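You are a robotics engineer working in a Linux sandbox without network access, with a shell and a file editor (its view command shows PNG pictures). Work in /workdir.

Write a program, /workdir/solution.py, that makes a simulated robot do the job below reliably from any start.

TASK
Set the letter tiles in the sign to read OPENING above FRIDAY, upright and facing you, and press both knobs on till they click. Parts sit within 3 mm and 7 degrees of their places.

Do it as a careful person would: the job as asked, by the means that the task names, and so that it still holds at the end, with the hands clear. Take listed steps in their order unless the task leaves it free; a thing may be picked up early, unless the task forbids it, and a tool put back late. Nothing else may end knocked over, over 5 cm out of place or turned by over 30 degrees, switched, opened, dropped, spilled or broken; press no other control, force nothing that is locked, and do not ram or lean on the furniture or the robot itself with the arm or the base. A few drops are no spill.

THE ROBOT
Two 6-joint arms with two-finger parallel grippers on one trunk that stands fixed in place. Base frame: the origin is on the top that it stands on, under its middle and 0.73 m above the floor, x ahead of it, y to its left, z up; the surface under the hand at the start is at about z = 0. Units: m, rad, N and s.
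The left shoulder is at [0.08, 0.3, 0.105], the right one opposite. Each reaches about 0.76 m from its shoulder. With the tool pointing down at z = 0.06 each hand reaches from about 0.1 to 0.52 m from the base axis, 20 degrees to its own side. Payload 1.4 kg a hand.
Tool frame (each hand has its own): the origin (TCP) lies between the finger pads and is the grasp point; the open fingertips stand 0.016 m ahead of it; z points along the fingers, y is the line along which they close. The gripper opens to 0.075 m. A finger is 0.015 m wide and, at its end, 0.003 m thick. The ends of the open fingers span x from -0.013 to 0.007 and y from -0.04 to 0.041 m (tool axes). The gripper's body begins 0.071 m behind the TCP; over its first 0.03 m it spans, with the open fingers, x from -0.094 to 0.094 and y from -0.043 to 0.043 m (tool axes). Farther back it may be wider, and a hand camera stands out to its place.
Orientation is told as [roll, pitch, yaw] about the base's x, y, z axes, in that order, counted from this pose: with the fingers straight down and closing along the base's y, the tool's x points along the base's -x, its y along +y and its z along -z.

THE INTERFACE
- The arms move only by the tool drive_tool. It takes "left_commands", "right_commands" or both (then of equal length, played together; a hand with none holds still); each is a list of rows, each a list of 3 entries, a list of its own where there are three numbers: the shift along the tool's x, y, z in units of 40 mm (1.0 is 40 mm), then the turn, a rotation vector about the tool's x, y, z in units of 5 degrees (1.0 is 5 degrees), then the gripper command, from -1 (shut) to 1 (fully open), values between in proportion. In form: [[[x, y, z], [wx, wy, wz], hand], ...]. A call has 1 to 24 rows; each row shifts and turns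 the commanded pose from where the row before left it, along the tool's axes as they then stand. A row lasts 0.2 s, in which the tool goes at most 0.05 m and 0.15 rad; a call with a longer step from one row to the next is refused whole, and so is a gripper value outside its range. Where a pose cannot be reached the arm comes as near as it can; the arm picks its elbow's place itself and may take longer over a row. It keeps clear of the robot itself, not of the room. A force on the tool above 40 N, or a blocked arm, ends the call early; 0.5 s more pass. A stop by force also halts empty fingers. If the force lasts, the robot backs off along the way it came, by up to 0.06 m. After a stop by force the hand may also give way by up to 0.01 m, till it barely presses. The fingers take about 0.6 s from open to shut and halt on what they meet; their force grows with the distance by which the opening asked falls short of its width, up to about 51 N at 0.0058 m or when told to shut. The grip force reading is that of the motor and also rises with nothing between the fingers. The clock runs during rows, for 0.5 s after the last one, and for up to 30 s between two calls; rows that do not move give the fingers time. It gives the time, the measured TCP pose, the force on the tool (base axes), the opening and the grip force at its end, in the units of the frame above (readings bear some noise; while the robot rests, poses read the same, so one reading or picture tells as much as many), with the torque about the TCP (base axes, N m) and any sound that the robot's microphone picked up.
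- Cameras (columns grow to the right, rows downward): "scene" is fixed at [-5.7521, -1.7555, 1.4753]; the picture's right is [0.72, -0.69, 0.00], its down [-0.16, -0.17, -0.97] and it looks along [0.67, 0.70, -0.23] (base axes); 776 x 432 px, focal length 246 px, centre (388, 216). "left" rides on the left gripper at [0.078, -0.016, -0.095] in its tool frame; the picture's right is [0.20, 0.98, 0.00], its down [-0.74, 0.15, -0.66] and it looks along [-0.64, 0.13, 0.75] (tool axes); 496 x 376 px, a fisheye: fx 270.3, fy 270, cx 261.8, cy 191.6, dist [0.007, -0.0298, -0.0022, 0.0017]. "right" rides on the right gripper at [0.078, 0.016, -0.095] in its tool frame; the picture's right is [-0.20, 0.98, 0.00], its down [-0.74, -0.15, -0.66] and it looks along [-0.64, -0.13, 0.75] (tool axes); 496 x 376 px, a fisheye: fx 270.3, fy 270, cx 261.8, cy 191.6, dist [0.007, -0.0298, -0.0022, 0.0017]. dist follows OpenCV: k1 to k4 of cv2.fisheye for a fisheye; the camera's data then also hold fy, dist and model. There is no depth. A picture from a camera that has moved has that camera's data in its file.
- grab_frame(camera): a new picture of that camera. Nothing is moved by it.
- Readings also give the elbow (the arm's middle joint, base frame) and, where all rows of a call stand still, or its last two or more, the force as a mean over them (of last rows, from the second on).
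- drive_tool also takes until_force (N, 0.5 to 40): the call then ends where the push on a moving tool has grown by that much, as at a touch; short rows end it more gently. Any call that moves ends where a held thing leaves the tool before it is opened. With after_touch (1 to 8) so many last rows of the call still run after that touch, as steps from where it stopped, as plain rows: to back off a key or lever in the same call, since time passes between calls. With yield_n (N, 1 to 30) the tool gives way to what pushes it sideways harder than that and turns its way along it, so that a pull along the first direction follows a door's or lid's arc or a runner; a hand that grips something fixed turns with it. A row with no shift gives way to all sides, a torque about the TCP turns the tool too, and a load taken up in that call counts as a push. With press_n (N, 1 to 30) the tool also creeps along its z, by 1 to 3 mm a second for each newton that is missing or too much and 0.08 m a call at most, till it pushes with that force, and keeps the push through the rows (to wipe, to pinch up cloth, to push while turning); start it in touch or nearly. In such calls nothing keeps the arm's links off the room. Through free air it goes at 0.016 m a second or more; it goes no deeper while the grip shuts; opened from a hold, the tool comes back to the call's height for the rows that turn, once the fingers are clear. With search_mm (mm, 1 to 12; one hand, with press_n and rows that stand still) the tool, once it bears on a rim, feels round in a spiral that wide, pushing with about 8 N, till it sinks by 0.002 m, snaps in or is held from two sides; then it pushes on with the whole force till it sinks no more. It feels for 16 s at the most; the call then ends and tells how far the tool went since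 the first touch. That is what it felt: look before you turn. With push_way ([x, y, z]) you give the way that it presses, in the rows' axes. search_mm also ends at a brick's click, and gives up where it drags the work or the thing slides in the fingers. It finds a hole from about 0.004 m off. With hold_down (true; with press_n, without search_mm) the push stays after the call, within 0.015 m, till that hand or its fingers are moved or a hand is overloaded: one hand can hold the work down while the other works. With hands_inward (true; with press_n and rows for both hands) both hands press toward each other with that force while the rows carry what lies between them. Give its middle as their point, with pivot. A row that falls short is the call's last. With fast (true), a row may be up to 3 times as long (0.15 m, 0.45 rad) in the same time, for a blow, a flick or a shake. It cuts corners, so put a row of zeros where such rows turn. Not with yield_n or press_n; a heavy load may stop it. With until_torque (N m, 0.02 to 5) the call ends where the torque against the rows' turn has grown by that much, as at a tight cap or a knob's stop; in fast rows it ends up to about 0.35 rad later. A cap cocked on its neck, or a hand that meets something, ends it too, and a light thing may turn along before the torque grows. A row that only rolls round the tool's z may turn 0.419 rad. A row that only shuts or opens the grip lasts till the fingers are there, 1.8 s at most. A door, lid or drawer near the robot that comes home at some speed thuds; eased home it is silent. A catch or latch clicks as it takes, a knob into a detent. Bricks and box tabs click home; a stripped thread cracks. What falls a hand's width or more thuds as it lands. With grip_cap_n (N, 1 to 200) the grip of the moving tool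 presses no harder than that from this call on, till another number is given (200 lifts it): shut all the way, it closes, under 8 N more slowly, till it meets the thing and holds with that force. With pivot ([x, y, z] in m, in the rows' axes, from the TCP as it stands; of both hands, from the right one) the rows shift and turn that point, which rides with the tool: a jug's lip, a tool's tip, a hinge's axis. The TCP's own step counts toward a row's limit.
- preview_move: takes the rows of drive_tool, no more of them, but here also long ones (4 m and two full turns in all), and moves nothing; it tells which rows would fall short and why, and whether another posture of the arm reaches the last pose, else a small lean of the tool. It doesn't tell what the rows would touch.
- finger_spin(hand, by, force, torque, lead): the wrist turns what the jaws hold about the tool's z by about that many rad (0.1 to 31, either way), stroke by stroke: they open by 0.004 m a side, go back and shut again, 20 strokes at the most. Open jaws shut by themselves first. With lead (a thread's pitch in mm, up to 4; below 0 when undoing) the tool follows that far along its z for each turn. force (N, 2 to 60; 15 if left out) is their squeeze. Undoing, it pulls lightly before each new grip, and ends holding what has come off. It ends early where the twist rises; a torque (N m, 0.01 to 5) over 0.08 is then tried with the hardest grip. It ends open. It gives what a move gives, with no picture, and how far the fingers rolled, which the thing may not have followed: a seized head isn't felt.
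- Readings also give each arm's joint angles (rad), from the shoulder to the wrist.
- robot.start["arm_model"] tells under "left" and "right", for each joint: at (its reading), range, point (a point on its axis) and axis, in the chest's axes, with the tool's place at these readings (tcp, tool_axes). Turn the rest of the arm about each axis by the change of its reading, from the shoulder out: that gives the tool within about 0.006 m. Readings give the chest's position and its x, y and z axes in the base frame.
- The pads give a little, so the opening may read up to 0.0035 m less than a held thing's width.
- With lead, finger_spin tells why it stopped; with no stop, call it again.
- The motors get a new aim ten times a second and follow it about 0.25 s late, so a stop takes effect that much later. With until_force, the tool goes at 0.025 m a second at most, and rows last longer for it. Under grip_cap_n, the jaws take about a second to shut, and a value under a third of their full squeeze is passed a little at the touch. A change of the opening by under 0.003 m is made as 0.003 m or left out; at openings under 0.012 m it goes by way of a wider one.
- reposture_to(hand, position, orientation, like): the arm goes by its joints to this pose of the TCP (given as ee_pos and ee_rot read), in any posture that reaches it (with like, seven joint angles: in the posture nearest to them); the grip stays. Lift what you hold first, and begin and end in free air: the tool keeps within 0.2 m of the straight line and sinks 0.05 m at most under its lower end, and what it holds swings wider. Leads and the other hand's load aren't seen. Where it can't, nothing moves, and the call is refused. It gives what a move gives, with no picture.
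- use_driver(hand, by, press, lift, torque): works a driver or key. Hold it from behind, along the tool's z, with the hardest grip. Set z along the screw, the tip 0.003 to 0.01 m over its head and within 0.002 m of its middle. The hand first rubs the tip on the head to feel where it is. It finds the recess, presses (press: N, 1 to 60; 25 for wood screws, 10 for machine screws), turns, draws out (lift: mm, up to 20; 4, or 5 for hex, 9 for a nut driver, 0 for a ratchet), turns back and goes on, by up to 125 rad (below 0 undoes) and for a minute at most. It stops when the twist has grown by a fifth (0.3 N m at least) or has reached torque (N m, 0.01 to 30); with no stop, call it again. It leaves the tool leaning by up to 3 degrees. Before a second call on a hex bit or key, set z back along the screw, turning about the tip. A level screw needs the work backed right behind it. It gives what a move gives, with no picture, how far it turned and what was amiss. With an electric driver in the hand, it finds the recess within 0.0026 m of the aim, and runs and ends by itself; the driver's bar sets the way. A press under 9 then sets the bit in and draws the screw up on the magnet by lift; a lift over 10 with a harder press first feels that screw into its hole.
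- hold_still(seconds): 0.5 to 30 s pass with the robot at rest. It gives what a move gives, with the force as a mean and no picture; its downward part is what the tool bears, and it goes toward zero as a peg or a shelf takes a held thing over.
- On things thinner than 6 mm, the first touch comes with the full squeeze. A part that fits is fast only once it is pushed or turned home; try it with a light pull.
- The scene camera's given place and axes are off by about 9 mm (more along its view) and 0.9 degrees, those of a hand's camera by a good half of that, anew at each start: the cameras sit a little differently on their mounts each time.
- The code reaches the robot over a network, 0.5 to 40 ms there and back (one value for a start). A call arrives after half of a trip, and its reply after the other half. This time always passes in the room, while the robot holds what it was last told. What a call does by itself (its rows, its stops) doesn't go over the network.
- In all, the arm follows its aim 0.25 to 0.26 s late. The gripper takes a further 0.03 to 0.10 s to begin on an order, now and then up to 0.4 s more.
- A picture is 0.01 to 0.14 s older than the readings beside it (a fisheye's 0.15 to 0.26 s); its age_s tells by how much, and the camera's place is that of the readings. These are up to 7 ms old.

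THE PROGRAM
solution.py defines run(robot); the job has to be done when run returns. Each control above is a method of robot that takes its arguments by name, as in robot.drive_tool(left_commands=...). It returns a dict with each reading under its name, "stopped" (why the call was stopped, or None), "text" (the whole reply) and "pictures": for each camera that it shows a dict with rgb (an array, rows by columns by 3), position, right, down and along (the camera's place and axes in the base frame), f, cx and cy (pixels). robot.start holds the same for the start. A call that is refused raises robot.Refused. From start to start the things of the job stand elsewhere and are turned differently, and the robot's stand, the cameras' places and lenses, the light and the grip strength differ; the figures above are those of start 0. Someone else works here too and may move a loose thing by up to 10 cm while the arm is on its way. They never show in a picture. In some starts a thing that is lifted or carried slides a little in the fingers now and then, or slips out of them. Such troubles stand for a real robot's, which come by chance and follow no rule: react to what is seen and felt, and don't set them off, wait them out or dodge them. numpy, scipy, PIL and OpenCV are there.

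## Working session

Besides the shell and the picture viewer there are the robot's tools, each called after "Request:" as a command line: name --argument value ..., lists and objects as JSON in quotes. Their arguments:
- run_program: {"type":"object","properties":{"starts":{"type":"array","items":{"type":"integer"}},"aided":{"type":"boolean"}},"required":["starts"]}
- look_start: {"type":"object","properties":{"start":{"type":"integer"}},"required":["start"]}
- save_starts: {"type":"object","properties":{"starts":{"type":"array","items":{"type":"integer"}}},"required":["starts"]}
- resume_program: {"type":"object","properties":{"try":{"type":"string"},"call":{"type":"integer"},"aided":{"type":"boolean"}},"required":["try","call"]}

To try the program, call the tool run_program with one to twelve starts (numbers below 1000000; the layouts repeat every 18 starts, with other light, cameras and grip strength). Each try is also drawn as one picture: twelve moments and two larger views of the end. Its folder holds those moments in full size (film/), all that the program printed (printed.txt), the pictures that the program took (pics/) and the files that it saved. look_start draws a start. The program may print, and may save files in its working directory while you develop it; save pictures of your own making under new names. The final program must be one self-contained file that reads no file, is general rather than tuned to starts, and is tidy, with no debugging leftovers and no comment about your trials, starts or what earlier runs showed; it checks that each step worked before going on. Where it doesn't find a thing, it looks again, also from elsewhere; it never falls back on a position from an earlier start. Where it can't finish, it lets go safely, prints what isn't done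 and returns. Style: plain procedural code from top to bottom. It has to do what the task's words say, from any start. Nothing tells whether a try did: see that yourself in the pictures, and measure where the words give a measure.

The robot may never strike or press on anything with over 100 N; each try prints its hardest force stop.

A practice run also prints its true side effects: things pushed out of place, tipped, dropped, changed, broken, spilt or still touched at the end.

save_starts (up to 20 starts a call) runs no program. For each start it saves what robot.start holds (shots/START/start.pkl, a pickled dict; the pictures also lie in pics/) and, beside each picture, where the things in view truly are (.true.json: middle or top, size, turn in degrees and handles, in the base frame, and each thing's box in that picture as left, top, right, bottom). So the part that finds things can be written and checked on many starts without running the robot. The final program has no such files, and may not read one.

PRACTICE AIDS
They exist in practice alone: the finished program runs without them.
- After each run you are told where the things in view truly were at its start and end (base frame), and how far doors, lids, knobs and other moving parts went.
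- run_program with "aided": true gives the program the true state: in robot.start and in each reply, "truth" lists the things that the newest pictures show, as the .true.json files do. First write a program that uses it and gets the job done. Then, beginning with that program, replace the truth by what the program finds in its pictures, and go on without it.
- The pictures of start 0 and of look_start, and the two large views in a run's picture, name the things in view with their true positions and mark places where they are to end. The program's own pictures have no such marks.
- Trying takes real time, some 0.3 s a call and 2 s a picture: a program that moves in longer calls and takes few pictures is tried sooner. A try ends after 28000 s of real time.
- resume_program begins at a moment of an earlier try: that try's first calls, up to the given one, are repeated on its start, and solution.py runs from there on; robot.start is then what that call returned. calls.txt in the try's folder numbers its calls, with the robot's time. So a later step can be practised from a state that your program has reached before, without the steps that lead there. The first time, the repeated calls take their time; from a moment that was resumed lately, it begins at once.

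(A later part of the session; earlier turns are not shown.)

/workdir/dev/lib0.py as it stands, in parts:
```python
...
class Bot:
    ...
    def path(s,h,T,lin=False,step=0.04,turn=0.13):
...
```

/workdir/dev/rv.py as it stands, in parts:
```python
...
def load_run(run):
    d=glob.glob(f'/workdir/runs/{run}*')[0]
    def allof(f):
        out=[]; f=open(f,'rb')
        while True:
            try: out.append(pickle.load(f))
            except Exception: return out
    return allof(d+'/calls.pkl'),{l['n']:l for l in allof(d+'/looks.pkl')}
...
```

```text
truly, at the end (base frame, m): letter d tile middle [0.28, 0.176, 0.045], turned -90.0 degrees; letter n tile middle [0.34, 0.2, 0.089], turned -90.0 degrees; letter a tile middle [0.28, 0.126, 0.045], turned -90.0 degrees; letter i tile middle [0.28, 0.225, 0.045], turned -90.0 degrees; letter r tile middle [0.28, 0.274, 0.045], turned -90.0 degrees; letter g tile middle [0.34, 0.051, 0.089], turned -90.0 degrees; letter o tile middle [0.34, 0.349, 0.089], turned -91.0 degrees; letter y tile middle [0.28, 0.075, 0.045], turned -90.0 degrees; letter p tile middle [0.34, 0.299, 0.089], turned -90.0 degrees; letter i tile middle [0.34, 0.151, 0.089], turned -90.0 degrees; letter e tile middle [0.34, 0.249, 0.089], turned -90.0 degrees; letter f tile middle [0.28, 0.325, 0.045], turned -90.0 degrees; letter n tile middle [0.34, 0.1, 0.089], turned -90.0 degrees; sign knob middle [0.34, 0.008, 0.123], turned 132.0 degrees; sign knob middle [0.34, 0.392, 0.123], turned 116.0 degrees; tile holder middle [0.251, 0.582, 0.026], turned -94.0 degrees
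tile G: from left 2.2 to sign 2.1 with the left hand
tile G: from sign 2.1 to sign 1.7 with the left hand
tile O: from left 2.3 to sign 1.1 with the left hand
tile A: from left 1.3 to sign 2.1 with the left hand
tile A: from sign 2.1 to sign 2.5 with the left hand
tile R: from left 2.1 to sign 2.2 with the left hand
tile N: from left 1.2 to sign 1.4 with the left hand
tile I: from left 1.4 to sign 2.3 with the left hand
tile E: from right 2.1 to sign 1.3 with the left hand
tile I: from right 1.4 to sign 1.5 with the right hand
tile D: from left 1.1 to sign 2.4 with the left hand
tile P: from right 1.2 to sign 2.6 with the right hand
tile P: from sign 2.6 to sign 1.2 with the left hand
tile N: from right 2.3 to sign 1.6 with the right hand
tile F: from right 2.2 to sign 2.6 with the right hand
tile F: from sign 2.6 to sign 2.1 with the left hand
tile Y: from right 1.1 to sign 2.6 with the right hand
the first knob: to a better place with the left hand
the first knob: to the right post with the right hand
the second knob: to a better place with the left hand
the second knob: to the left post with the left hand
the left arm was stopped: left hand out of reach, approached as far as the arm can: row 1 (row 1: the arm would meet the robot's body; short by 0.011 m and 0.017 rad); trying anew
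the second knob: to a better place with the left hand
the second knob: to the left post with the left hand
The sign is set and both knobs have clicked.

start 223: the program ran to its end; ended at 873 s after 536 calls; force stops 0; side effects: none; picture: runs/025_start223/film.png
truly, at the start (base frame, m): letter d tile middle [0.439, 0.353, 0.073], turned -87.0 degrees; letter n tile middle [0.441, 0.299, 0.073], turned -87.0 degrees; letter a tile middle [0.444, 0.247, 0.073], turned -87.0 degrees; letter i tile middle [0.446, 0.192, 0.073], turned -87.0 degrees; letter r tile middle [0.369, 0.35, 0.045], turned -87.0 degrees; letter g tile middle [0.371, 0.296, 0.045], turned -87.0 degrees; letter o tile middle [0.374, 0.242, 0.045], turned -87.0 degrees; letter y tile middle [0.287, -0.417, 0.073], turned -93.0 degrees; letter p tile middle [0.285, -0.471, 0.073], turned -93.0 degrees; letter i tile middle [0.28, -0.579, 0.073], turned -93.0 degrees; letter e tile middle [0.215, -0.468, 0.045], turned -93.0 degrees; letter f tile middle [0.213, -0.522, 0.045], turned -93.0 degrees; letter n tile middle [0.21, -0.576, 0.045], turned -93.0 degrees; sign knob middle [0.332, 0.143, 0.012], turned 147.0 degrees; sign knob middle [0.401, -0.241, 0.012], turned -25.0 degrees; tile holder middle [0.408, 0.271, 0.026], turned -87.0 degrees
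truly, at the end (base frame, m): letter d tile middle [0.28, -0.125, 0.045], turned -90.0 degrees; letter n tile middle [0.34, -0.099, 0.089], turned -90.0 degrees; letter a tile middle [0.28, -0.176, 0.045], turned -90.0 degrees; letter i tile middle [0.28, -0.076, 0.045], turned -90.0 degrees; letter r tile middle [0.28, -0.026, 0.045], turned -90.0 degrees; letter g tile middle [0.34, -0.25, 0.089], turned -90.0 degrees; letter o tile middle [0.34, 0.05, 0.089], turned -90.0 degrees; letter y tile middle [0.28, -0.224, 0.045], turned -90.0 degrees; letter p tile middle [0.34, -0.001, 0.089], turned -90.0 degrees; letter i tile middle [0.34, -0.15, 0.089], turned -90.0 degrees; letter e tile middle [0.34, -0.049, 0.089], turned -90.0 degrees; letter f tile middle [0.28, 0.025, 0.045], turned -90.0 degrees; letter n tile middle [0.34, -0.201, 0.089], turned -90.0 degrees; sign knob middle [0.34, 0.092, 0.123], turned 151.0 degrees; sign knob middle [0.34, -0.292, 0.123], turned -56.0 degrees; letter s tile middle [0.283, -0.525, 0.073], turned -93.0 degrees
the second knob: to a better place with the right hand
the second knob lies otherwise than thought; trying anew
tile P: from right 1.2 to sign 1.7 with the right hand
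tile P: from sign 1.7 to sign 1.2 with the right hand
tile F: from right 2.2 to sign 1.7 with the right hand
tile F: from sign 1.7 to sign 2.1 with the right hand
tile N: from right 2.3 to sign 1.6 with the right hand
tile E: from right 2.1 to sign 1.7 with the right hand
tile E: from sign 1.7 to sign 1.3 with the right hand
tile A: from left 1.3 to sign 2.5 with the left hand
tile N: from left 1.2 to sign 1.4 with the left hand
tile I: from right 1.4 to sign 1.7 with the right hand
tile I: from sign 1.7 to sign 1.5 with the right hand
tile D: from left 1.1 to sign 2.4 with the left hand
tile I: from left 1.4 to sign 2.3 with the left hand
tile G: from left 2.2 to sign 2.2 with the left hand
tile G: from sign 2.2 to sign 1.7 with the right hand
tile R: from left 2.1 to sign 2.2 with the left hand
tile O: from left 2.3 to sign 1.1 with the left hand
tile Y: from right 1.1 to sign 2.6 with the right hand
the second knob: to the left post with the right hand
the second knob lies otherwise than thought; trying anew
the first knob: to a better place with the left hand
the first knob: to the left post with the right hand
the second knob: to a better place with the right hand
the second knob: to the right post with the right hand
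The sign is set and both knobs have clicked.

start 224: the program ran to its end; ended at 765 s after 493 calls; force stops 0; side effects: none; picture: runs/025_start224/film.png
truly, at the start (base frame, m): letter d tile middle [0.295, 0.146, 0.073], turned -120.0 degrees; letter n tile middle [0.267, 0.099, 0.073], turned -120.0 degrees; letter a tile middle [0.24, 0.053, 0.073], turned -120.0 degrees; letter i tile middle [0.213, 0.006, 0.073], turned -120.0 degrees; letter r tile middle [0.234, 0.181, 0.045], turned -120.0 degrees; letter g tile middle [0.207, 0.135, 0.045], turned -120.0 degrees; letter o tile middle [0.18, 0.088, 0.045], turned -120.0 degrees; letter y tile middle [0.342, -0.473, 0.073], turned -101.0 degrees; letter p tile middle [0.332, -0.526, 0.073], turned -101.0 degrees; letter i tile middle [0.31, -0.631, 0.073], turned -101.0 degrees; letter e tile middle [0.263, -0.512, 0.045], turned -101.0 degrees; letter f tile middle [0.252, -0.565, 0.045], turned -101.0 degrees; letter n tile middle [0.242, -0.618, 0.045], turned -101.0 degrees; sign knob middle [0.338, 0.294, 0.012], turned -133.0 degrees; sign drawing middle [0.542, 0.146, 0.133], turned -97.0 degrees; tile holder middle [0.223, 0.094, 0.026], turned -120.0 degrees
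truly, at the end (base frame, m): letter d tile middle [0.28, -0.225, 0.045], turned -91.0 degrees; letter n tile middle [0.34, -0.2, 0.089], turned -90.0 degrees; letter a tile middle [0.28, -0.274, 0.045], turned -91.0 degrees; letter i tile middle [0.28, -0.175, 0.045], turned -90.0 degrees; letter r tile middle [0.28, -0.124, 0.045], turned -90.0 degrees; letter g tile middle [0.34, -0.35, 0.089], turned -90.0 degrees; letter o tile middle [0.34, -0.051, 0.089], turned -90.0 degrees; letter y tile middle [0.28, -0.324, 0.045], turned -90.0 degrees; letter p tile middle [0.34, -0.101, 0.089], turned -90.0 degrees; letter i tile middle [0.34, -0.25, 0.089], turned -90.0 degrees; letter e tile middle [0.34, -0.149, 0.089], turned -90.0 degrees; letter f tile middle [0.28, -0.076, 0.045], turned -90.0 degrees; letter n tile middle [0.34, -0.3, 0.089], turned -89.0 degrees; sign knob middle [0.34, -0.008, 0.123], turned 41.0 degrees; sign knob middle [0.34, -0.392, 0.123], turned 47.0 degrees; letter s tile middle [0.322, -0.579, 0.073], turned -102.0 degrees
tile P: from right 1.2 to sign 2.4 with the right hand
tile P: from sign 2.4 to sign 1.2 with the right hand
tile O: from left 2.3 to sign 1.1 with the right hand
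tile F: from right 2.2 to sign 2.4 with the right hand
tile F: from sign 2.4 to sign 2.1 with the right hand
tile N: from right 2.3 to sign 1.6 with the right hand
tile Y: from right 1.1 to sign 2.6 with the right hand
tile I: from right 1.4 to sign 1.5 with the right hand
tile N: from left 1.2 to sign 1.4 with the right hand
tile I: from left 1.4 to sign 2.3 with the right hand
tile E: from right 2.1 to sign 1.3 with the right hand
the right arm does not reach slot sign 1.3; trying anew
tile E: from right 1.1 to sign 1.3 with the right hand
tile D: from left 1.1 to sign 2.4 with the right hand
tile A: from left 1.3 to sign 2.5 with the right hand
tile R: from left 2.1 to sign 2.2 with the left hand
tile G: from left 2.2 to sign 1.7 with the right hand
the first knob: to the left post with the left hand
the first knob is not where it was; trying anew
the first knob: to a better place with the left hand
the first knob: to the left post with the left hand
the second knob: to a better place with the right hand
the second knob: to the right post with the right hand
The sign is set and both knobs have clicked.

start 225: the program ran to its end; ended at 865 s after 545 calls; force stops 0; side effects: none; picture: runs/025_start225/film.png
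truly, at the start (base frame, m): letter d tile middle [0.407, 0.202, 0.073], turned -108.0 degrees; letter n tile middle [0.39, 0.151, 0.073], turned -108.0 degrees; letter a tile middle [0.374, 0.099, 0.073], turned -108.0 degrees; letter i tile middle [0.357, 0.048, 0.073], turned -108.0 degrees; letter r tile middle [0.341, 0.224, 0.045], turned -108.0 degrees; letter g tile middle [0.324, 0.172, 0.045], turned -108.0 degrees; letter o tile middle [0.307, 0.121, 0.045], turned -108.0 degrees; letter y tile middle [0.394, -0.501, 0.073], turned -119.0 degrees; letter p tile middle [0.367, -0.548, 0.073], turned -119.0 degrees; letter i tile middle [0.315, -0.642, 0.073], turned -119.0 degrees; letter e tile middle [0.306, -0.514, 0.045], turned -119.0 degrees; letter f tile middle [0.28, -0.561, 0.045], turned -119.0 degrees; letter n tile middle [0.254, -0.608, 0.045], turned -119.0 degrees; sign knob middle [0.377, -0.319, 0.012], turned 20.0 degrees; tile holder middle [0.349, 0.136, 0.026], turned -108.0 degrees; sign drawing middle [0.584, 0.084, 0.133], turned -89.0 degrees
truly, at the end (base frame, m): letter d tile middle [0.28, -0.226, 0.045], turned -90.0 degrees; letter n tile middle [0.34, -0.2, 0.089], turned -90.0 degrees; letter a tile middle [0.28, -0.275, 0.045], turned -90.0 degrees; letter i tile middle [0.34, -0.25, 0.089], turned -90.0 degrees; letter r tile middle [0.28, -0.125, 0.045], turned -89.0 degrees; letter g tile middle [0.34, -0.35, 0.089], turned -90.0 degrees; letter o tile middle [0.34, -0.05, 0.089], turned -90.0 degrees; letter y tile middle [0.28, -0.324, 0.045], turned -90.0 degrees; letter p tile middle [0.34, -0.101, 0.089], turned -91.0 degrees; letter i tile middle [0.28, -0.174, 0.045], turned -90.0 degrees; letter e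 tile middle [0.34, -0.149, 0.089], turned -90.0 degrees; letter f tile middle [0.28, -0.074, 0.045], turned -90.0 degrees; letter n tile middle [0.34, -0.3, 0.089], turned -90.0 degrees; sign knob middle [0.34, -0.008, 0.123], turned 37.0 degrees; sign knob middle [0.34, -0.392, 0.123], turned 41.0 degrees; letter s tile middle [0.342, -0.595, 0.073], turned -119.0 degrees
the first knob: to a better place with the right hand
the second knob: to a better place with the right hand
tile O: from left 2.3 to sign 1.1 with the right hand
tile P: from right 1.2 to sign 1.2 with the right hand
tile N: from right 2.3 to sign 1.6 with the right hand
tile F: from right 2.2 to sign 2.1 with the right hand
tile E: from right 2.1 to sign 1.3 with the right hand
tile N: from left 1.2 to sign 1.4 with the right hand
tile I: from right 1.4 to sign 2.3 with the right hand
tile D: from left 1.1 to left 2.3 with the left hand
tile I: from left 1.4 to sign 1.5 with the right hand
tile D: from left 2.3 to sign 2.4 with the right hand
tile G: from left 2.2 to sign 2.2 with the left hand
tile G: from sign 2.2 to sign 1.7 with the right hand
tile A: from left 1.3 to sign 2.5 with the right hand
tile R: from left 2.1 to sign 2.2 with the left hand
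tile Y: from right 1.1 to sign 2.6 with the right hand
the first knob: to the left post with the left hand
the second knob: to a better place with the right hand
the second knob: to the right post with the right hand
The sign is set and both knobs have clicked.

start 226: the program ran to its end; ended at 856 s after 552 calls; force stops 0; side effects: none; picture: runs/025_start226/film.png
truly, at the start (base frame, m): letter d tile middle [0.318, 0.28, 0.073], turned -127.0 degrees; letter n tile middle [0.285, 0.237, 0.073], turned -127.0 degrees; letter a tile middle [0.253, 0.194, 0.073], turned -127.0 degrees; letter i tile middle [0.22, 0.151, 0.073], turned -127.0 degrees; letter r tile middle [0.262, 0.322, 0.045], turned -127.0 degrees; letter g tile middle [0.23, 0.279, 0.045], turned -127.0 degrees; letter o tile middle [0.197, 0.236, 0.045], turned -127.0 degrees; letter y tile middle [0.261, -0.458, 0.073], turned -70.0 degrees; letter p tile middle [0.279, -0.509, 0.073], turned -70.0 degrees; letter i tile middle [0.316, -0.61, 0.073], turned -70.0 degrees; letter e tile middle [0.214, -0.533, 0.045], turned -70.0 degrees; letter f tile middle [0.232, -0.583, 0.045], turned -70.0 degrees; letter n tile middle [0.25, -0.634, 0.045], turned -70.0 degrees; sign knob middle [0.429, 0.025, 0.012], turned 14.0 degrees; sign knob middle [0.398, -0.255, 0.012], turned 114.0 degrees; tile holder middle [0.241, 0.236, 0.026], turned -127.0 degrees
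truly, at the end (base frame, m): letter d tile middle [0.28, -0.175, 0.045], turned -91.0 degrees; letter n tile middle [0.34, -0.15, 0.089], turned -90.0 degrees; letter a tile middle [0.28, -0.225, 0.045], turned -91.0 degrees; letter i tile middle [0.28, -0.126, 0.046], turned -90.0 degrees; letter r tile middle [0.28, -0.075, 0.045], turned -90.0 degrees; letter g tile middle [0.34, -0.3, 0.089], turned -90.0 degrees; letter o tile middle [0.34, 0.001, 0.089], turned -90.0 degrees; letter y tile middle [0.28, -0.274, 0.045], turned -90.0 degrees; letter p tile middle [0.34, -0.05, 0.089], turned -90.0 degrees; letter i tile middle [0.34, -0.201, 0.089], turned -90.0 degrees; letter e tile middle [0.34, -0.1, 0.089], turned -90.0 degrees; letter f tile middle [0.28, -0.025, 0.045], turned -90.0 degrees; letter n tile middle [0.34, -0.249, 0.089], turned -90.0 degrees; sign knob middle [0.34, -0.342, 0.123], turned 57.0 degrees; sign knob middle [0.34, 0.042, 0.123], turned 137.0 degrees; letter s tile middle [0.299, -0.559, 0.073], turned -71.0 degrees
the first knob: to a better place with the right hand
tile I: from left 1.4 to sign 2.3 with the left hand
tile P: from right 1.2 to sign 2.6 with the right hand
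tile P: from sign 2.6 to sign 1.2 with the right hand
tile F: from right 2.2 to sign 2.6 with the right hand
tile F: from sign 2.6 to sign 2.1 with the right hand
tile N: from right 2.3 to sign 1.6 with the right hand
tile E: from right 2.1 to sign 2.6 with the right hand
tile E: from sign 2.6 to sign 1.3 with the right hand
tile Y: from right 1.1 to sign 2.6 with the right hand
tile I: from right 1.4 to sign 1.5 with the right hand
tile N: from left 1.2 to left 1.4 with the left hand
tile N: from left 1.4 to sign 1.4 with the right hand
tile D: from left 1.1 to left 1.4 with the left hand
tile D: from left 1.4 to sign 2.4 with the right hand
tile R: from left 2.1 to left 1.4 with the left hand
tile R: from left 1.4 to sign 2.2 with the left hand
tile G: from left 2.2 to left 1.4 with the left hand
tile A: from left 1.3 to sign 2.5 with the right hand
tile O: from left 2.3 to sign 1.1 with the left hand
tile G: from left 1.4 to sign 1.7 with the right hand
the first knob: to the left post with the right hand
the second knob: to the right post with the right hand
The sign is set and both knobs have clicked.

start 227: the program ran to its end; ended at 710 s after 436 calls; force stops 0; side effects: none; picture: runs/025_start227/film.png
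truly, at the start (base frame, m): letter d tile middle [0.479, 0.297, 0.073], turned -104.0 degrees; letter n tile middle [0.466, 0.245, 0.073], turned -104.0 degrees; letter a tile middle [0.453, 0.192, 0.073], turned -104.0 degrees; letter i tile middle [0.44, 0.14, 0.073], turned -104.0 degrees; letter r tile middle [0.411, 0.314, 0.045], turned -104.0 degrees; letter g tile middle [0.398, 0.261, 0.045], turned -104.0 degrees; letter o tile middle [0.385, 0.209, 0.045], turned -104.0 degrees; letter y tile middle [0.471, -0.253, 0.073], turned -83.0 degrees; letter p tile middle [0.477, -0.307, 0.073], turned -83.0 degrees; letter i tile middle [0.489, -0.414, 0.073], turned -83.0 degrees; letter e tile middle [0.407, -0.315, 0.045], turned -83.0 degrees; letter f tile middle [0.413, -0.369, 0.045], turned -83.0 degrees; letter n tile middle [0.42, -0.422, 0.045], turned -83.0 degrees; sign knob middle [0.416, 0.039, 0.012], turned 5.0 degrees; sign knob middle [0.428, -0.579, 0.012], turned -161.0 degrees; tile holder middle [0.425, 0.227, 0.026], turned -104.0 degrees
truly, at the end (base frame, m): letter d tile middle [0.28, -0.125, 0.045], turned -90.0 degrees; letter n tile middle [0.34, -0.101, 0.089], turned -90.0 degrees; letter a tile middle [0.28, -0.175, 0.045], turned -90.0 degrees; letter i tile middle [0.34, -0.151, 0.089], turned -90.0 degrees; letter r tile middle [0.28, -0.024, 0.045], turned -90.0 degrees; letter g tile middle [0.34, -0.249, 0.089], turned -90.0 degrees; letter o tile middle [0.34, 0.05, 0.089], turned -90.0 degrees; letter y tile middle [0.28, -0.224, 0.045], turned -90.0 degrees; letter p tile middle [0.34, -0.001, 0.089], turned -90.0 degrees; letter i tile middle [0.28, -0.076, 0.045], turned -90.0 degrees; letter e tile middle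 [0.34, -0.051, 0.089], turned -90.0 degrees; letter f tile middle [0.28, 0.025, 0.045], turned -90.0 degrees; letter n tile middle [0.34, -0.2, 0.089], turned -89.0 degrees; sign knob middle [0.34, 0.092, 0.123], turned 38.0 degrees; sign knob middle [0.34, -0.292, 0.123], turned 167.0 degrees; letter s tile middle [0.484, -0.361, 0.073], turned -84.0 degrees
tile P: from right 1.2 to sign 1.2 with the right hand
tile N: from right 2.3 to sign 1.6 with the right hand
tile Y: from right 1.1 to sign 2.6 with the right hand
tile F: from right 2.2 to sign 2.1 with the right hand
tile I: from left 1.4 to sign 1.5 with the left hand
tile E: from right 2.1 to sign 1.3 with the right hand
tile A: from left 1.3 to sign 2.5 with the left hand
tile N: from left 1.2 to sign 1.4 with the left hand
tile I: from right 1.4 to sign 2.3 with the right hand
tile D: from left 1.1 to sign 2.4 with the left hand
tile G: from left 2.2 to sign 2.2 with the left hand
tile G: from sign 2.2 to sign 1.7 with the right hand
tile R: from left 2.1 to sign 2.2 with the left hand
tile O: from left 2.3 to sign 1.1 with the left hand
the first knob: to a better place with the left hand
the first knob: to the left post with the left hand
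the second knob: to a better place with the right hand
the second knob: to the right post with the right hand
The sign is set and both knobs have clicked.
```

View /workdir/runs/025_start222/film.png

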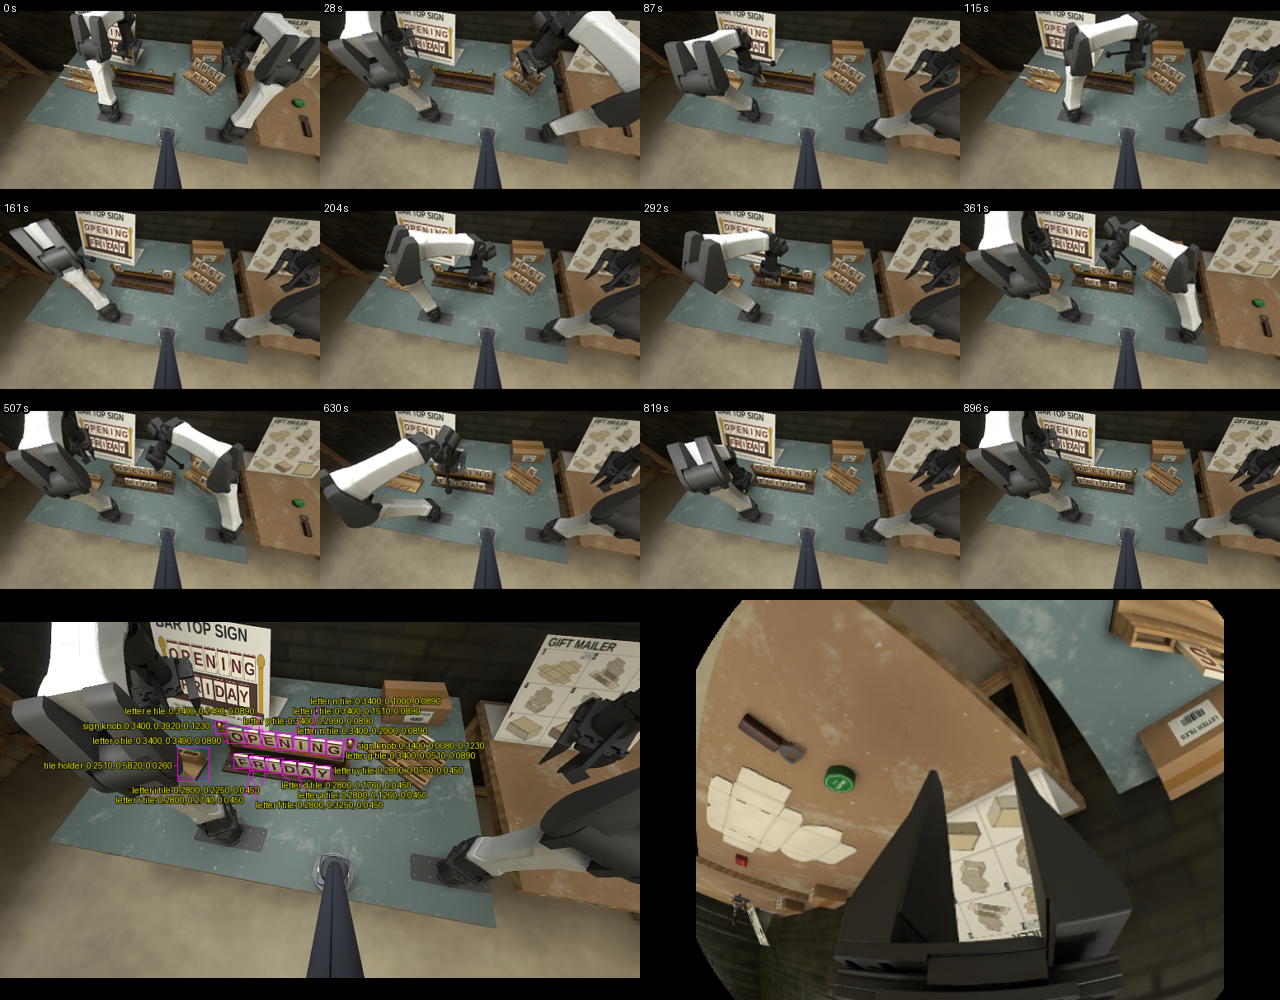

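```bash
cd /workdir/dev; cat > t69.py <<'EOF'
from rv import *
import os,re,collections
for d in sorted(glob.glob('/workdir/runs/02[134]_start*')):
    calls,looks=load_run(os.path.basename(d))
    out=[]
    for n,c in enumerate(calls):
        r=c[2]
        if isinstance(r,dict):
            t=str(r.get('text',''))
            for l in t.splitlines():
                if 'leant' in l or 'body' in l: out.append((n,l[:150]))
            if r.get('heard') and 'snap' not in str(r['heard']): out.append((n,r['heard']))
    if out: print(d[-3:],len(out),out[:3])
EOF
python3 t69.py; grep -h "leant" ../runs/025_start*/printed.txt | head
```

```text
156 1 [(493, "right hand out of reach, approached as far as the arm can: row 3 (row 3: the arm would meet the robot's body; short by 0.003 m and 0.0 rad)")]
157 1 [(440, "right hand out of reach, approached as far as the arm can: row 3 (row 3: the arm would meet the robot's body; short by 0.004 m and 0.017 rad)")]
162 1 [(410, "right hand out of reach, approached as far as the arm can: row 2 (row 2: the arm would meet the robot's body; short by 0.003 m and 0.0 rad)")]
166 1 [(534, 'thud')]
168 1 [(504, "left hand out of reach, approached as far as the arm can: row 1 (row 1: the arm would meet the robot's body; short by 0.007 m and 0.017 rad)")]
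172 1 [(56, 'thud')]
207 1 [(424, 'thud')]
```

Request:
run_program --starts '[228,229,230,231,232,233,234,235,236,237,238,239]'

```text
start 228: the program ran to its end; ended at 876 s after 531 calls; force stops 0; side effects: none; picture: runs/026_start228/film.png
truly, at the start (base frame, m): letter d tile middle [0.381, 0.195, 0.073], turned -111.0 degrees; letter n tile middle [0.362, 0.144, 0.073], turned -111.0 degrees; letter a tile middle [0.342, 0.094, 0.073], turned -111.0 degrees; letter i tile middle [0.323, 0.043, 0.073], turned -111.0 degrees; letter r tile middle [0.316, 0.22, 0.045], turned -111.0 degrees; letter g tile middle [0.296, 0.169, 0.045], turned -111.0 degrees; letter o tile middle [0.277, 0.119, 0.045], turned -111.0 degrees; letter y tile middle [0.214, -0.452, 0.073], turned -88.0 degrees; letter p tile middle [0.216, -0.506, 0.073], turned -88.0 degrees; letter i tile middle [0.219, -0.614, 0.073], turned -88.0 degrees; letter e tile middle [0.146, -0.508, 0.045], turned -88.0 degrees; letter f tile middle [0.147, -0.562, 0.045], turned -88.0 degrees; letter n tile middle [0.149, -0.616, 0.045], turned -88.0 degrees; sign knob middle [0.213, 0.315, 0.012], turned 16.0 degrees; sign knob middle [0.324, -0.438, 0.012], turned 101.0 degrees; sign drawing middle [0.538, 0.148, 0.133], turned -94.0 degrees
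truly, at the end (base frame, m): letter d tile middle [0.18, -0.226, 0.045], turned -90.0 degrees; letter n tile middle [0.24, -0.201, 0.089], turned -90.0 degrees; letter a tile middle [0.18, -0.275, 0.045], turned -90.0 degrees; letter i tile middle [0.18, -0.175, 0.045], turned -90.0 degrees; letter r tile middle [0.18, -0.125, 0.045], turned -90.0 degrees; letter g tile middle [0.24, -0.349, 0.089], turned -90.0 degrees; letter o tile middle [0.24, -0.05, 0.089], turned -90.0 degrees; letter y tile middle [0.18, -0.325, 0.045], turned -90.0 degrees; letter p tile middle [0.24, -0.1, 0.089], turned -90.0 degrees; letter i tile middle [0.24, -0.25, 0.089], turned -90.0 degrees; letter e tile middle [0.24, -0.151, 0.089], turned -90.0 degrees; letter f tile middle [0.18, -0.074, 0.045], turned -90.0 degrees; letter n tile middle [0.24, -0.299, 0.089], turned -90.0 degrees; sign knob middle [0.24, -0.392, 0.123], turned 16.0 degrees; sign knob middle [0.24, -0.008, 0.123], turned 160.0 degrees; letter s tile middle [0.218, -0.56, 0.073], turned -88.0 degrees
tile P: from right 1.2 to sign 1.5 with the right hand
tile P: from sign 1.5 to sign 1.2 with the right hand
tile F: from right 2.2 to sign 1.7 with the right hand
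tile F: from sign 1.7 to sign 2.1 with the right hand
tile E: from right 2.1 to sign 1.5 with the right hand
tile E: from sign 1.5 to sign 1.3 with the right hand
tile N: from right 2.3 to sign 1.6 with the right hand
tile Y: from right 1.1 to sign 2.6 with the right hand
tile I: from right 1.4 to sign 1.5 with the right hand
tile N: from left 1.2 to sign 1.4 with the right hand
tile D: from left 1.1 to sign 2.2 with the left hand
tile D: from sign 2.2 to sign 2.4 with the right hand
tile I: from left 1.4 to sign 2.3 with the left hand
tile G: from left 2.2 to sign 2.2 with the left hand
tile G: from sign 2.2 to sign 1.7 with the right hand
tile A: from left 1.3 to sign 2.5 with the right hand
tile R: from left 2.1 to sign 2.2 with the left hand
tile O: from left 2.3 to sign 1.1 with the left hand
the first knob: to the left post with the right hand
the second knob: to a better place with the left hand
the second knob: to the right post with the right hand
The sign is set and both knobs have clicked.

start 229: the program ran to its end; ended at 770 s after 465 calls; force stops 0; side effects: none; picture: runs/026_start229/film.png
truly, at the start (base frame, m): letter d tile middle [0.342, 0.227, 0.073], turned -108.0 degrees; letter n tile middle [0.325, 0.176, 0.073], turned -108.0 degrees; letter a tile middle [0.309, 0.125, 0.073], turned -108.0 degrees; letter i tile middle [0.292, 0.073, 0.073], turned -108.0 degrees; letter r tile middle [0.275, 0.249, 0.045], turned -108.0 degrees; letter g tile middle [0.259, 0.197, 0.045], turned -108.0 degrees; letter o tile middle [0.242, 0.146, 0.045], turned -108.0 degrees; letter y tile middle [0.503, -0.467, 0.073], turned -100.0 degrees; letter p tile middle [0.494, -0.52, 0.073], turned -100.0 degrees; letter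 i tile middle [0.475, -0.627, 0.073], turned -100.0 degrees; letter e tile middle [0.425, -0.508, 0.045], turned -100.0 degrees; letter f tile middle [0.415, -0.561, 0.045], turned -100.0 degrees; letter n tile middle [0.406, -0.614, 0.045], turned -100.0 degrees; sign knob middle [0.39, -0.176, 0.012], turned -141.0 degrees; sign knob middle [0.311, -0.296, 0.024], turned -21.0 degrees; tile holder middle [0.284, 0.161, 0.026], turned -108.0 degrees
truly, at the end (base frame, m): letter d tile middle [0.28, -0.226, 0.045], turned -90.0 degrees; letter n tile middle [0.34, -0.199, 0.089], turned -90.0 degrees; letter a tile middle [0.28, -0.276, 0.045], turned -90.0 degrees; letter i tile middle [0.28, -0.175, 0.045], turned -90.0 degrees; letter r tile middle [0.28, -0.124, 0.045], turned -90.0 degrees; letter g tile middle [0.34, -0.349, 0.089], turned -90.0 degrees; letter o tile middle [0.34, -0.051, 0.089], turned -90.0 degrees; letter y tile middle [0.28, -0.326, 0.045], turned -89.0 degrees; letter p tile middle [0.34, -0.1, 0.089], turned -90.0 degrees; letter i tile middle [0.34, -0.249, 0.089], turned -90.0 degrees; letter e tile middle [0.34, -0.151, 0.089], turned -90.0 degrees; letter f tile middle [0.28, -0.076, 0.045], turned -90.0 degrees; letter n tile middle [0.34, -0.3, 0.089], turned -89.0 degrees; sign knob middle [0.34, -0.392, 0.123], turned 34.0 degrees; sign knob middle [0.34, -0.008, 0.123], turned 137.0 degrees; letter s tile middle [0.485, -0.573, 0.073], turned -100.0 degrees
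the first knob: to a better place with the right hand
the second knob: to a better place with the right hand
the second knob lies otherwise than thought; trying anew
the second knob: to a better place with the right hand
tile O: from left 2.3 to sign 1.1 with the right hand
tile F: from right 2.2 to sign 2.4 with the right hand
tile F: from sign 2.4 to sign 2.1 with the right hand
tile P: from right 1.2 to sign 1.2 with the right hand
tile N: from right 2.3 to sign 1.6 with the right hand
tile Y: from right 1.1 to sign 2.6 with the right hand
tile I: from right 1.4 to sign 1.5 with the right hand
tile N: from left 1.2 to sign 1.4 with the right hand
tile D: from left 1.1 to sign 2.4 with the left hand
tile I: from left 1.4 to sign 2.3 with the right hand
tile E: from right 2.1 to sign 1.3 with the right hand
tile G: from left 2.2 to sign 2.2 with the left hand
tile G: from sign 2.2 to sign 1.7 with the right hand
tile A: from left 1.3 to sign 2.5 with the right hand
tile R: from left 2.1 to sign 2.2 with the left hand
the first knob: to the left post with the right hand
the second knob: to the right post with the right hand
The sign is set and both knobs have clicked.

start 230: the program ran to its end; ended at 818 s after 495 calls; force stops 1, the hardest at 40 N; side effects: none; picture: runs/026_start230/film.png
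truly, at the start (base frame, m): letter d tile middle [0.466, 0.42, 0.073], turned -87.0 degrees; letter n tile middle [0.468, 0.366, 0.073], turned -87.0 degrees; letter a tile middle [0.471, 0.312, 0.073], turned -87.0 degrees; letter i tile middle [0.473, 0.258, 0.073], turned -87.0 degrees; letter r tile middle [0.396, 0.417, 0.045], turned -87.0 degrees; letter g tile middle [0.398, 0.363, 0.045], turned -87.0 degrees; letter o tile middle [0.401, 0.309, 0.045], turned -87.0 degrees; letter y tile middle [0.525, -0.218, 0.073], turned -110.0 degrees; letter p tile middle [0.506, -0.268, 0.073], turned -110.0 degrees; letter i tile middle [0.469, -0.37, 0.073], turned -110.0 degrees; letter e tile middle [0.44, -0.244, 0.045], turned -110.0 degrees; letter f tile middle [0.422, -0.295, 0.045], turned -110.0 degrees; letter n tile middle [0.403, -0.345, 0.045], turned -110.0 degrees; sign knob middle [0.367, 0.218, 0.012], turned -82.0 degrees; letter s tile middle [0.487, -0.319, 0.073], turned -110.0 degrees; tile holder middle [0.434, 0.337, 0.026], turned -87.0 degrees
truly, at the end (base frame, m): letter d tile middle [0.28, -0.025, 0.045], turned -90.0 degrees; letter n tile middle [0.34, -0.001, 0.089], turned -90.0 degrees; letter a tile middle [0.28, -0.075, 0.045], turned -90.0 degrees; letter i tile middle [0.28, 0.026, 0.045], turned -90.0 degrees; letter r tile middle [0.28, 0.076, 0.045], turned -90.0 degrees; letter g tile middle [0.34, -0.151, 0.089], turned -90.0 degrees; letter o tile middle [0.34, 0.151, 0.089], turned -90.0 degrees; letter y tile middle [0.28, -0.124, 0.045], turned -90.0 degrees; letter p tile middle [0.34, 0.1, 0.089], turned -91.0 degrees; letter i tile middle [0.34, -0.05, 0.089], turned -90.0 degrees; letter e tile middle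 [0.34, 0.05, 0.089], turned -90.0 degrees; letter f tile middle [0.28, 0.124, 0.045], turned -90.0 degrees; letter n tile middle [0.34, -0.101, 0.089], turned -90.0 degrees; sign knob middle [0.34, -0.192, 0.123], turned 150.0 degrees; sign knob middle [0.34, 0.192, 0.123], turned 148.0 degrees; tile holder middle [0.439, 0.338, 0.026], turned -88.0 degrees
the first knob: to a better place with the left hand
the first knob is not gripped; trying anew
the first knob: to a better place with the left hand
tile G: from left 2.2 to sign 1.7 with the left hand
tile P: from right 1.2 to sign 1.2 with the right hand
tile F: from right 2.2 to sign 2.1 with the right hand
tile E: from right 2.1 to sign 1.3 with the right hand
tile A: from left 1.3 to sign 2.5 with the left hand
tile N: from left 1.2 to sign 1.4 with the left hand
tile D: from left 1.1 to sign 2.4 with the left hand
tile I: from right 1.4 to sign 1.5 with the right hand
tile I: from left 1.4 to sign 2.3 with the left hand
tile N: from right 2.3 to sign 1.6 with the right hand
tile R: from left 2.1 to sign 2.2 with the left hand
tile O: from left 2.3 to sign 1.1 with the left hand
tile Y: from right 1.1 to sign 2.6 with the right hand
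the first knob: to the right post with the right hand
the second knob: to a better place with the right hand
the second knob: to the left post with the right hand
the second knob is not gripped; trying anew
the second knob: to a better place with the right hand
the second knob: to the left post with the right hand
The sign is set and both knobs have clicked.

start 231: the program ran to its end; ended at 815 s after 497 calls; force stops 0; side effects: none; picture: runs/026_start231/film.png
truly, at the start (base frame, m): letter n tile middle [0.301, 0.604, 0.073], turned -92.0 degrees; letter a tile middle [0.299, 0.55, 0.073], turned -92.0 degrees; letter i tile middle [0.297, 0.497, 0.073], turned -92.0 degrees; letter y tile middle [0.279, -0.076, 0.073], turned -67.0 degrees; letter p tile middle [0.3, -0.126, 0.073], turned -67.0 degrees; letter i tile middle [0.342, -0.225, 0.073], turned -67.0 degrees; letter f tile middle [0.256, -0.203, 0.045], turned -67.0 degrees; letter n tile middle [0.277, -0.252, 0.045], turned -67.0 degrees; sign knob middle [0.445, 0.213, 0.012], turned -138.0 degrees; sign knob middle [0.472, -0.062, 0.012], turned -108.0 degrees; letter s tile middle [0.321, -0.175, 0.073], turned -67.0 degrees; tile holder middle [0.278, -0.164, 0.026], turned -67.0 degrees; letter carton middle [0.65, -0.2, 0.04], turned -84.0 degrees; sign drawing middle [0.625, 0.485, 0.133], turned -95.0 degrees; tile holder middle [0.265, 0.579, 0.026], turned -92.0 degrees
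truly, at the end (base frame, m): letter d tile middle [0.28, 0.175, 0.045], turned -90.0 degrees; letter n tile middle [0.34, 0.2, 0.089], turned -90.0 degrees; letter a tile middle [0.28, 0.126, 0.045], turned -90.0 degrees; letter i tile middle [0.28, 0.224, 0.045], turned -90.0 degrees; letter r tile middle [0.28, 0.274, 0.045], turned -90.0 degrees; letter g tile middle [0.339, 0.05, 0.089], turned -90.0 degrees; letter o tile middle [0.34, 0.35, 0.089], turned -90.0 degrees; letter y tile middle [0.28, 0.075, 0.045], turned -90.0 degrees; letter p tile middle [0.34, 0.3, 0.089], turned -90.0 degrees; letter i tile middle [0.34, 0.151, 0.089], turned -90.0 degrees; letter e tile middle [0.34, 0.251, 0.089], turned -90.0 degrees; letter f tile middle [0.28, 0.324, 0.045], turned -90.0 degrees; letter n tile middle [0.34, 0.099, 0.089], turned -90.0 degrees; sign knob middle [0.34, 0.008, 0.123], turned 148.0 degrees; sign knob middle [0.34, 0.392, 0.123], turned 130.0 degrees; tile holder middle [0.267, 0.578, 0.026], turned -91.0 degrees
truly, parts that move: cream mailer left inner wall turns from 90 (shut) to 0 (open) degrees: 0 at the start, 0 to 0 on the way, 0 at the end; cream mailer left wall top turns from 90 (shut) to 0 (open) degrees: 0 at the start, 0 to 0 on the way, 0 at the end
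tile G: from left 2.2 to sign 2.2 with the left hand
tile G: from sign 2.2 to sign 1.7 with the left hand
tile O: from left 2.3 to sign 1.1 with the left hand
tile A: from left 1.3 to sign 2.1 with the left hand
tile A: from sign 2.1 to sign 2.5 with the left hand
tile R: from left 2.1 to sign 2.2 with the left hand
tile N: from left 1.2 to sign 1.4 with the left hand
tile I: from left 1.4 to sign 2.3 with the left hand
tile I: from right 1.4 to sign 1.5 with the right hand
tile D: from left 1.1 to sign 2.4 with the left hand
tile E: from right 2.1 to sign 1.3 with the left hand
tile P: from right 1.2 to sign 1.2 with the left hand
tile N: from right 2.3 to sign 1.6 with the right hand
tile F: from right 2.2 to sign 2.1 with the left hand
tile Y: from right 1.1 to sign 2.6 with the right hand
the first knob: to a better place with the left hand
the first knob slipped out of the left hand; trying anew
the first knob: to a better place with the left hand
the first knob: to the right post with the left hand
the second knob: to a better place with the right hand
the second knob lies otherwise than thought; trying anew
the second knob: to a better place with the right hand
the second knob lies otherwise than thought; trying anew
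the second knob: to a better place with the left hand
the second knob: to the left post with the left hand
The sign is set and both knobs have clicked.

start 232: the program ran to its end; ended at 710 s after 432 calls; force stops 0; side effects: none; picture: runs/026_start232/film.png
truly, at the start (base frame, m): letter d tile middle [0.402, 0.428, 0.073], turned -82.0 degrees; letter n tile middle [0.409, 0.374, 0.073], turned -82.0 degrees; letter a tile middle [0.411, 0.32, 0.073], turned -82.0 degrees; letter i tile middle [0.424, 0.268, 0.073], turned -82.0 degrees; letter r tile middle [0.333, 0.418, 0.045], turned -82.0 degrees; letter g tile middle [0.34, 0.365, 0.045], turned -82.0 degrees; letter o tile middle [0.347, 0.311, 0.045], turned -82.0 degrees; letter y tile middle [0.509, -0.196, 0.073], turned -126.0 degrees; letter p tile middle [0.477, -0.24, 0.073], turned -126.0 degrees; letter i tile middle [0.41, -0.325, 0.073], turned -126.0 degrees; letter e tile middle [0.421, -0.199, 0.045], turned -126.0 degrees; letter f tile middle [0.389, -0.243, 0.045], turned -126.0 degrees; letter n tile middle [0.358, -0.287, 0.045], turned -126.0 degrees; sign knob middle [0.344, 0.497, 0.012], turned -140.0 degrees; sign knob middle [0.313, 0.008, 0.024], turned -5.0 degrees; letter s tile middle [0.446, -0.284, 0.073], turned -126.0 degrees
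truly, at the end (base frame, m): letter d tile middle [0.28, -0.026, 0.045], turned -90.0 degrees; letter n tile middle [0.34, -0.001, 0.089], turned -90.0 degrees; letter a tile middle [0.28, -0.076, 0.045], turned -90.0 degrees; letter i tile middle [0.28, 0.025, 0.045], turned -90.0 degrees; letter r tile middle [0.28, 0.075, 0.045], turned -90.0 degrees; letter g tile middle [0.34, -0.15, 0.089], turned -91.0 degrees; letter o tile middle [0.34, 0.149, 0.089], turned -90.0 degrees; letter y tile middle [0.28, -0.126, 0.045], turned -90.0 degrees; letter p tile middle [0.34, 0.099, 0.089], turned -91.0 degrees; letter i tile middle [0.34, -0.05, 0.089], turned -90.0 degrees; letter e tile middle [0.34, 0.05, 0.089], turned -90.0 degrees; letter f tile middle [0.28, 0.124, 0.045], turned -90.0 degrees; letter n tile middle [0.34, -0.101, 0.089], turned -90.0 degrees; sign knob middle [0.34, 0.192, 0.123], turned 48.0 degrees; sign knob middle [0.34, -0.192, 0.123], turned 154.0 degrees; tile holder middle [0.38, 0.343, 0.026], turned -82.0 degrees
the second knob: to a better place with the right hand
tile G: from left 2.2 to sign 1.7 with the left hand
tile P: from right 1.2 to sign 1.2 with the right hand
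tile F: from right 2.2 to sign 2.1 with the right hand
tile E: from right 2.1 to sign 1.3 with the right hand
tile A: from left 1.3 to sign 2.5 with the left hand
tile N: from left 1.2 to sign 1.4 with the left hand
tile D: from left 1.1 to sign 2.4 with the left hand
tile I: from right 1.4 to sign 1.5 with the right hand
tile I: from left 1.4 to sign 2.3 with the left hand
tile N: from right 2.3 to sign 1.6 with the right hand
tile R: from left 2.1 to sign 2.2 with the left hand
tile O: from left 2.3 to sign 1.1 with the left hand
tile Y: from right 1.1 to sign 2.6 with the right hand
the first knob: to the left post with the left hand
the second knob: to the right post with the right hand
the second knob is not where it was; trying anew
the second knob: to the right post with the right hand
The sign is set and both knobs have clicked.

start 233: the simulator could not run this start; take another

start 234: the program ran to its end; ended at 3814 s after 1669 calls; force stops 0; side effects: none; picture: runs/026_start234/film.png
truly, at the start (base frame, m): letter d tile middle [0.288, 0.147, 0.073], turned -115.0 degrees; letter n tile middle [0.265, 0.099, 0.073], turned -115.0 degrees; letter a tile middle [0.241, 0.05, 0.073], turned -115.0 degrees; letter i tile middle [0.218, 0.001, 0.073], turned -115.0 degrees; letter r tile middle [0.224, 0.177, 0.045], turned -115.0 degrees; letter g tile middle [0.201, 0.129, 0.045], turned -115.0 degrees; letter o tile middle [0.178, 0.08, 0.045], turned -115.0 degrees; letter y tile middle [0.438, -0.493, 0.073], turned -117.0 degrees; letter p tile middle [0.413, -0.541, 0.073], turned -117.0 degrees; letter i tile middle [0.364, -0.638, 0.073], turned -117.0 degrees; letter e tile middle [0.351, -0.509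, 0.045], turned -117.0 degrees; letter f tile middle [0.326, -0.558, 0.045], turned -117.0 degrees; letter n tile middle [0.302, -0.606, 0.045], turned -117.0 degrees; sign knob middle [0.464, 0.139, 0.012], turned -102.0 degrees; sign knob middle [0.225, -0.204, 0.012], turned -161.0 degrees; tile holder middle [0.221, 0.089, 0.026], turned -115.0 degrees
truly, at the end (base frame, m): letter d tile middle [0.28, -0.224, 0.045], turned -90.0 degrees; letter n tile middle [0.34, -0.199, 0.089], turned -90.0 degrees; letter a tile middle [0.28, -0.275, 0.045], turned -90.0 degrees; letter i tile middle [0.28, -0.176, 0.046], turned -90.0 degrees; letter r tile middle [0.28, -0.125, 0.045], turned -90.0 degrees; letter g tile middle [0.34, -0.35, 0.089], turned -90.0 degrees; letter o tile middle [0.34, -0.049, 0.089], turned -89.0 degrees; letter y tile middle [0.28, -0.325, 0.045], turned -90.0 degrees; letter p tile middle [0.34, -0.1, 0.089], turned -90.0 degrees; letter i tile middle [0.34, -0.25, 0.089], turned -90.0 degrees; letter e tile middle [0.34, -0.15, 0.089], turned -90.0 degrees; letter f tile middle [0.28, -0.075, 0.045], turned -90.0 degrees; letter n tile middle [0.34, -0.301, 0.089], turned -90.0 degrees; sign knob middle [0.747, -0.376, 0.012], turned -67.0 degrees; sign knob middle [0.34, -0.008, 0.123], turned 139.0 degrees; letter s tile middle [0.393, -0.591, 0.073], turned -116.0 degrees
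the first knob: to a better place with the right hand
tile O: from left 2.3 to sign 1.1 with the right hand
tile P: from right 1.2 to sign 1.2 with the right hand
tile N: from right 2.3 to sign 1.6 with the right hand
tile Y: from right 1.1 to sign 2.6 with the right hand
tile F: from right 2.2 to sign 2.1 with the right hand
tile I: from right 1.4 to sign 1.5 with the right hand
tile E: from right 2.1 to sign 1.3 with the right hand
tile N: from left 1.2 to sign 1.4 with the right hand
tile I: from left 1.4 to sign 2.3 with the right hand
tile D: from left 1.1 to sign 2.4 with the right hand
tile R: from left 2.1 to sign 2.2 with the left hand
tile A: from left 1.3 to sign 2.5 with the right hand
tile G: from left 2.2 to sign 1.7 with the right hand
the first knob: to the left post with the right hand
the second knob: to the right post with the right hand
the second knob slipped out of the right hand; trying anew
the second knob is not found; trying anew
the second knob is not found; trying anew
the second knob is not found; trying anew
the second knob is not found; trying anew
the second knob is not found; trying anew
the second knob is not found; trying anew
the second knob is not found; trying anew
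the second knob is not found; trying anew
the second knob is not found; trying anew
the second knob is not found; trying anew
the second knob is not found; trying anew
the second knob is not found; trying anew
the second knob is not found; trying anew
the second knob is not found; trying anew
the second knob is not found; trying anew
Not done: the second knob is not pressed on

start 235: the program ran to its end; ended at 915 s after 579 calls; force stops 0; side effects: none; picture: runs/026_start235/film.png
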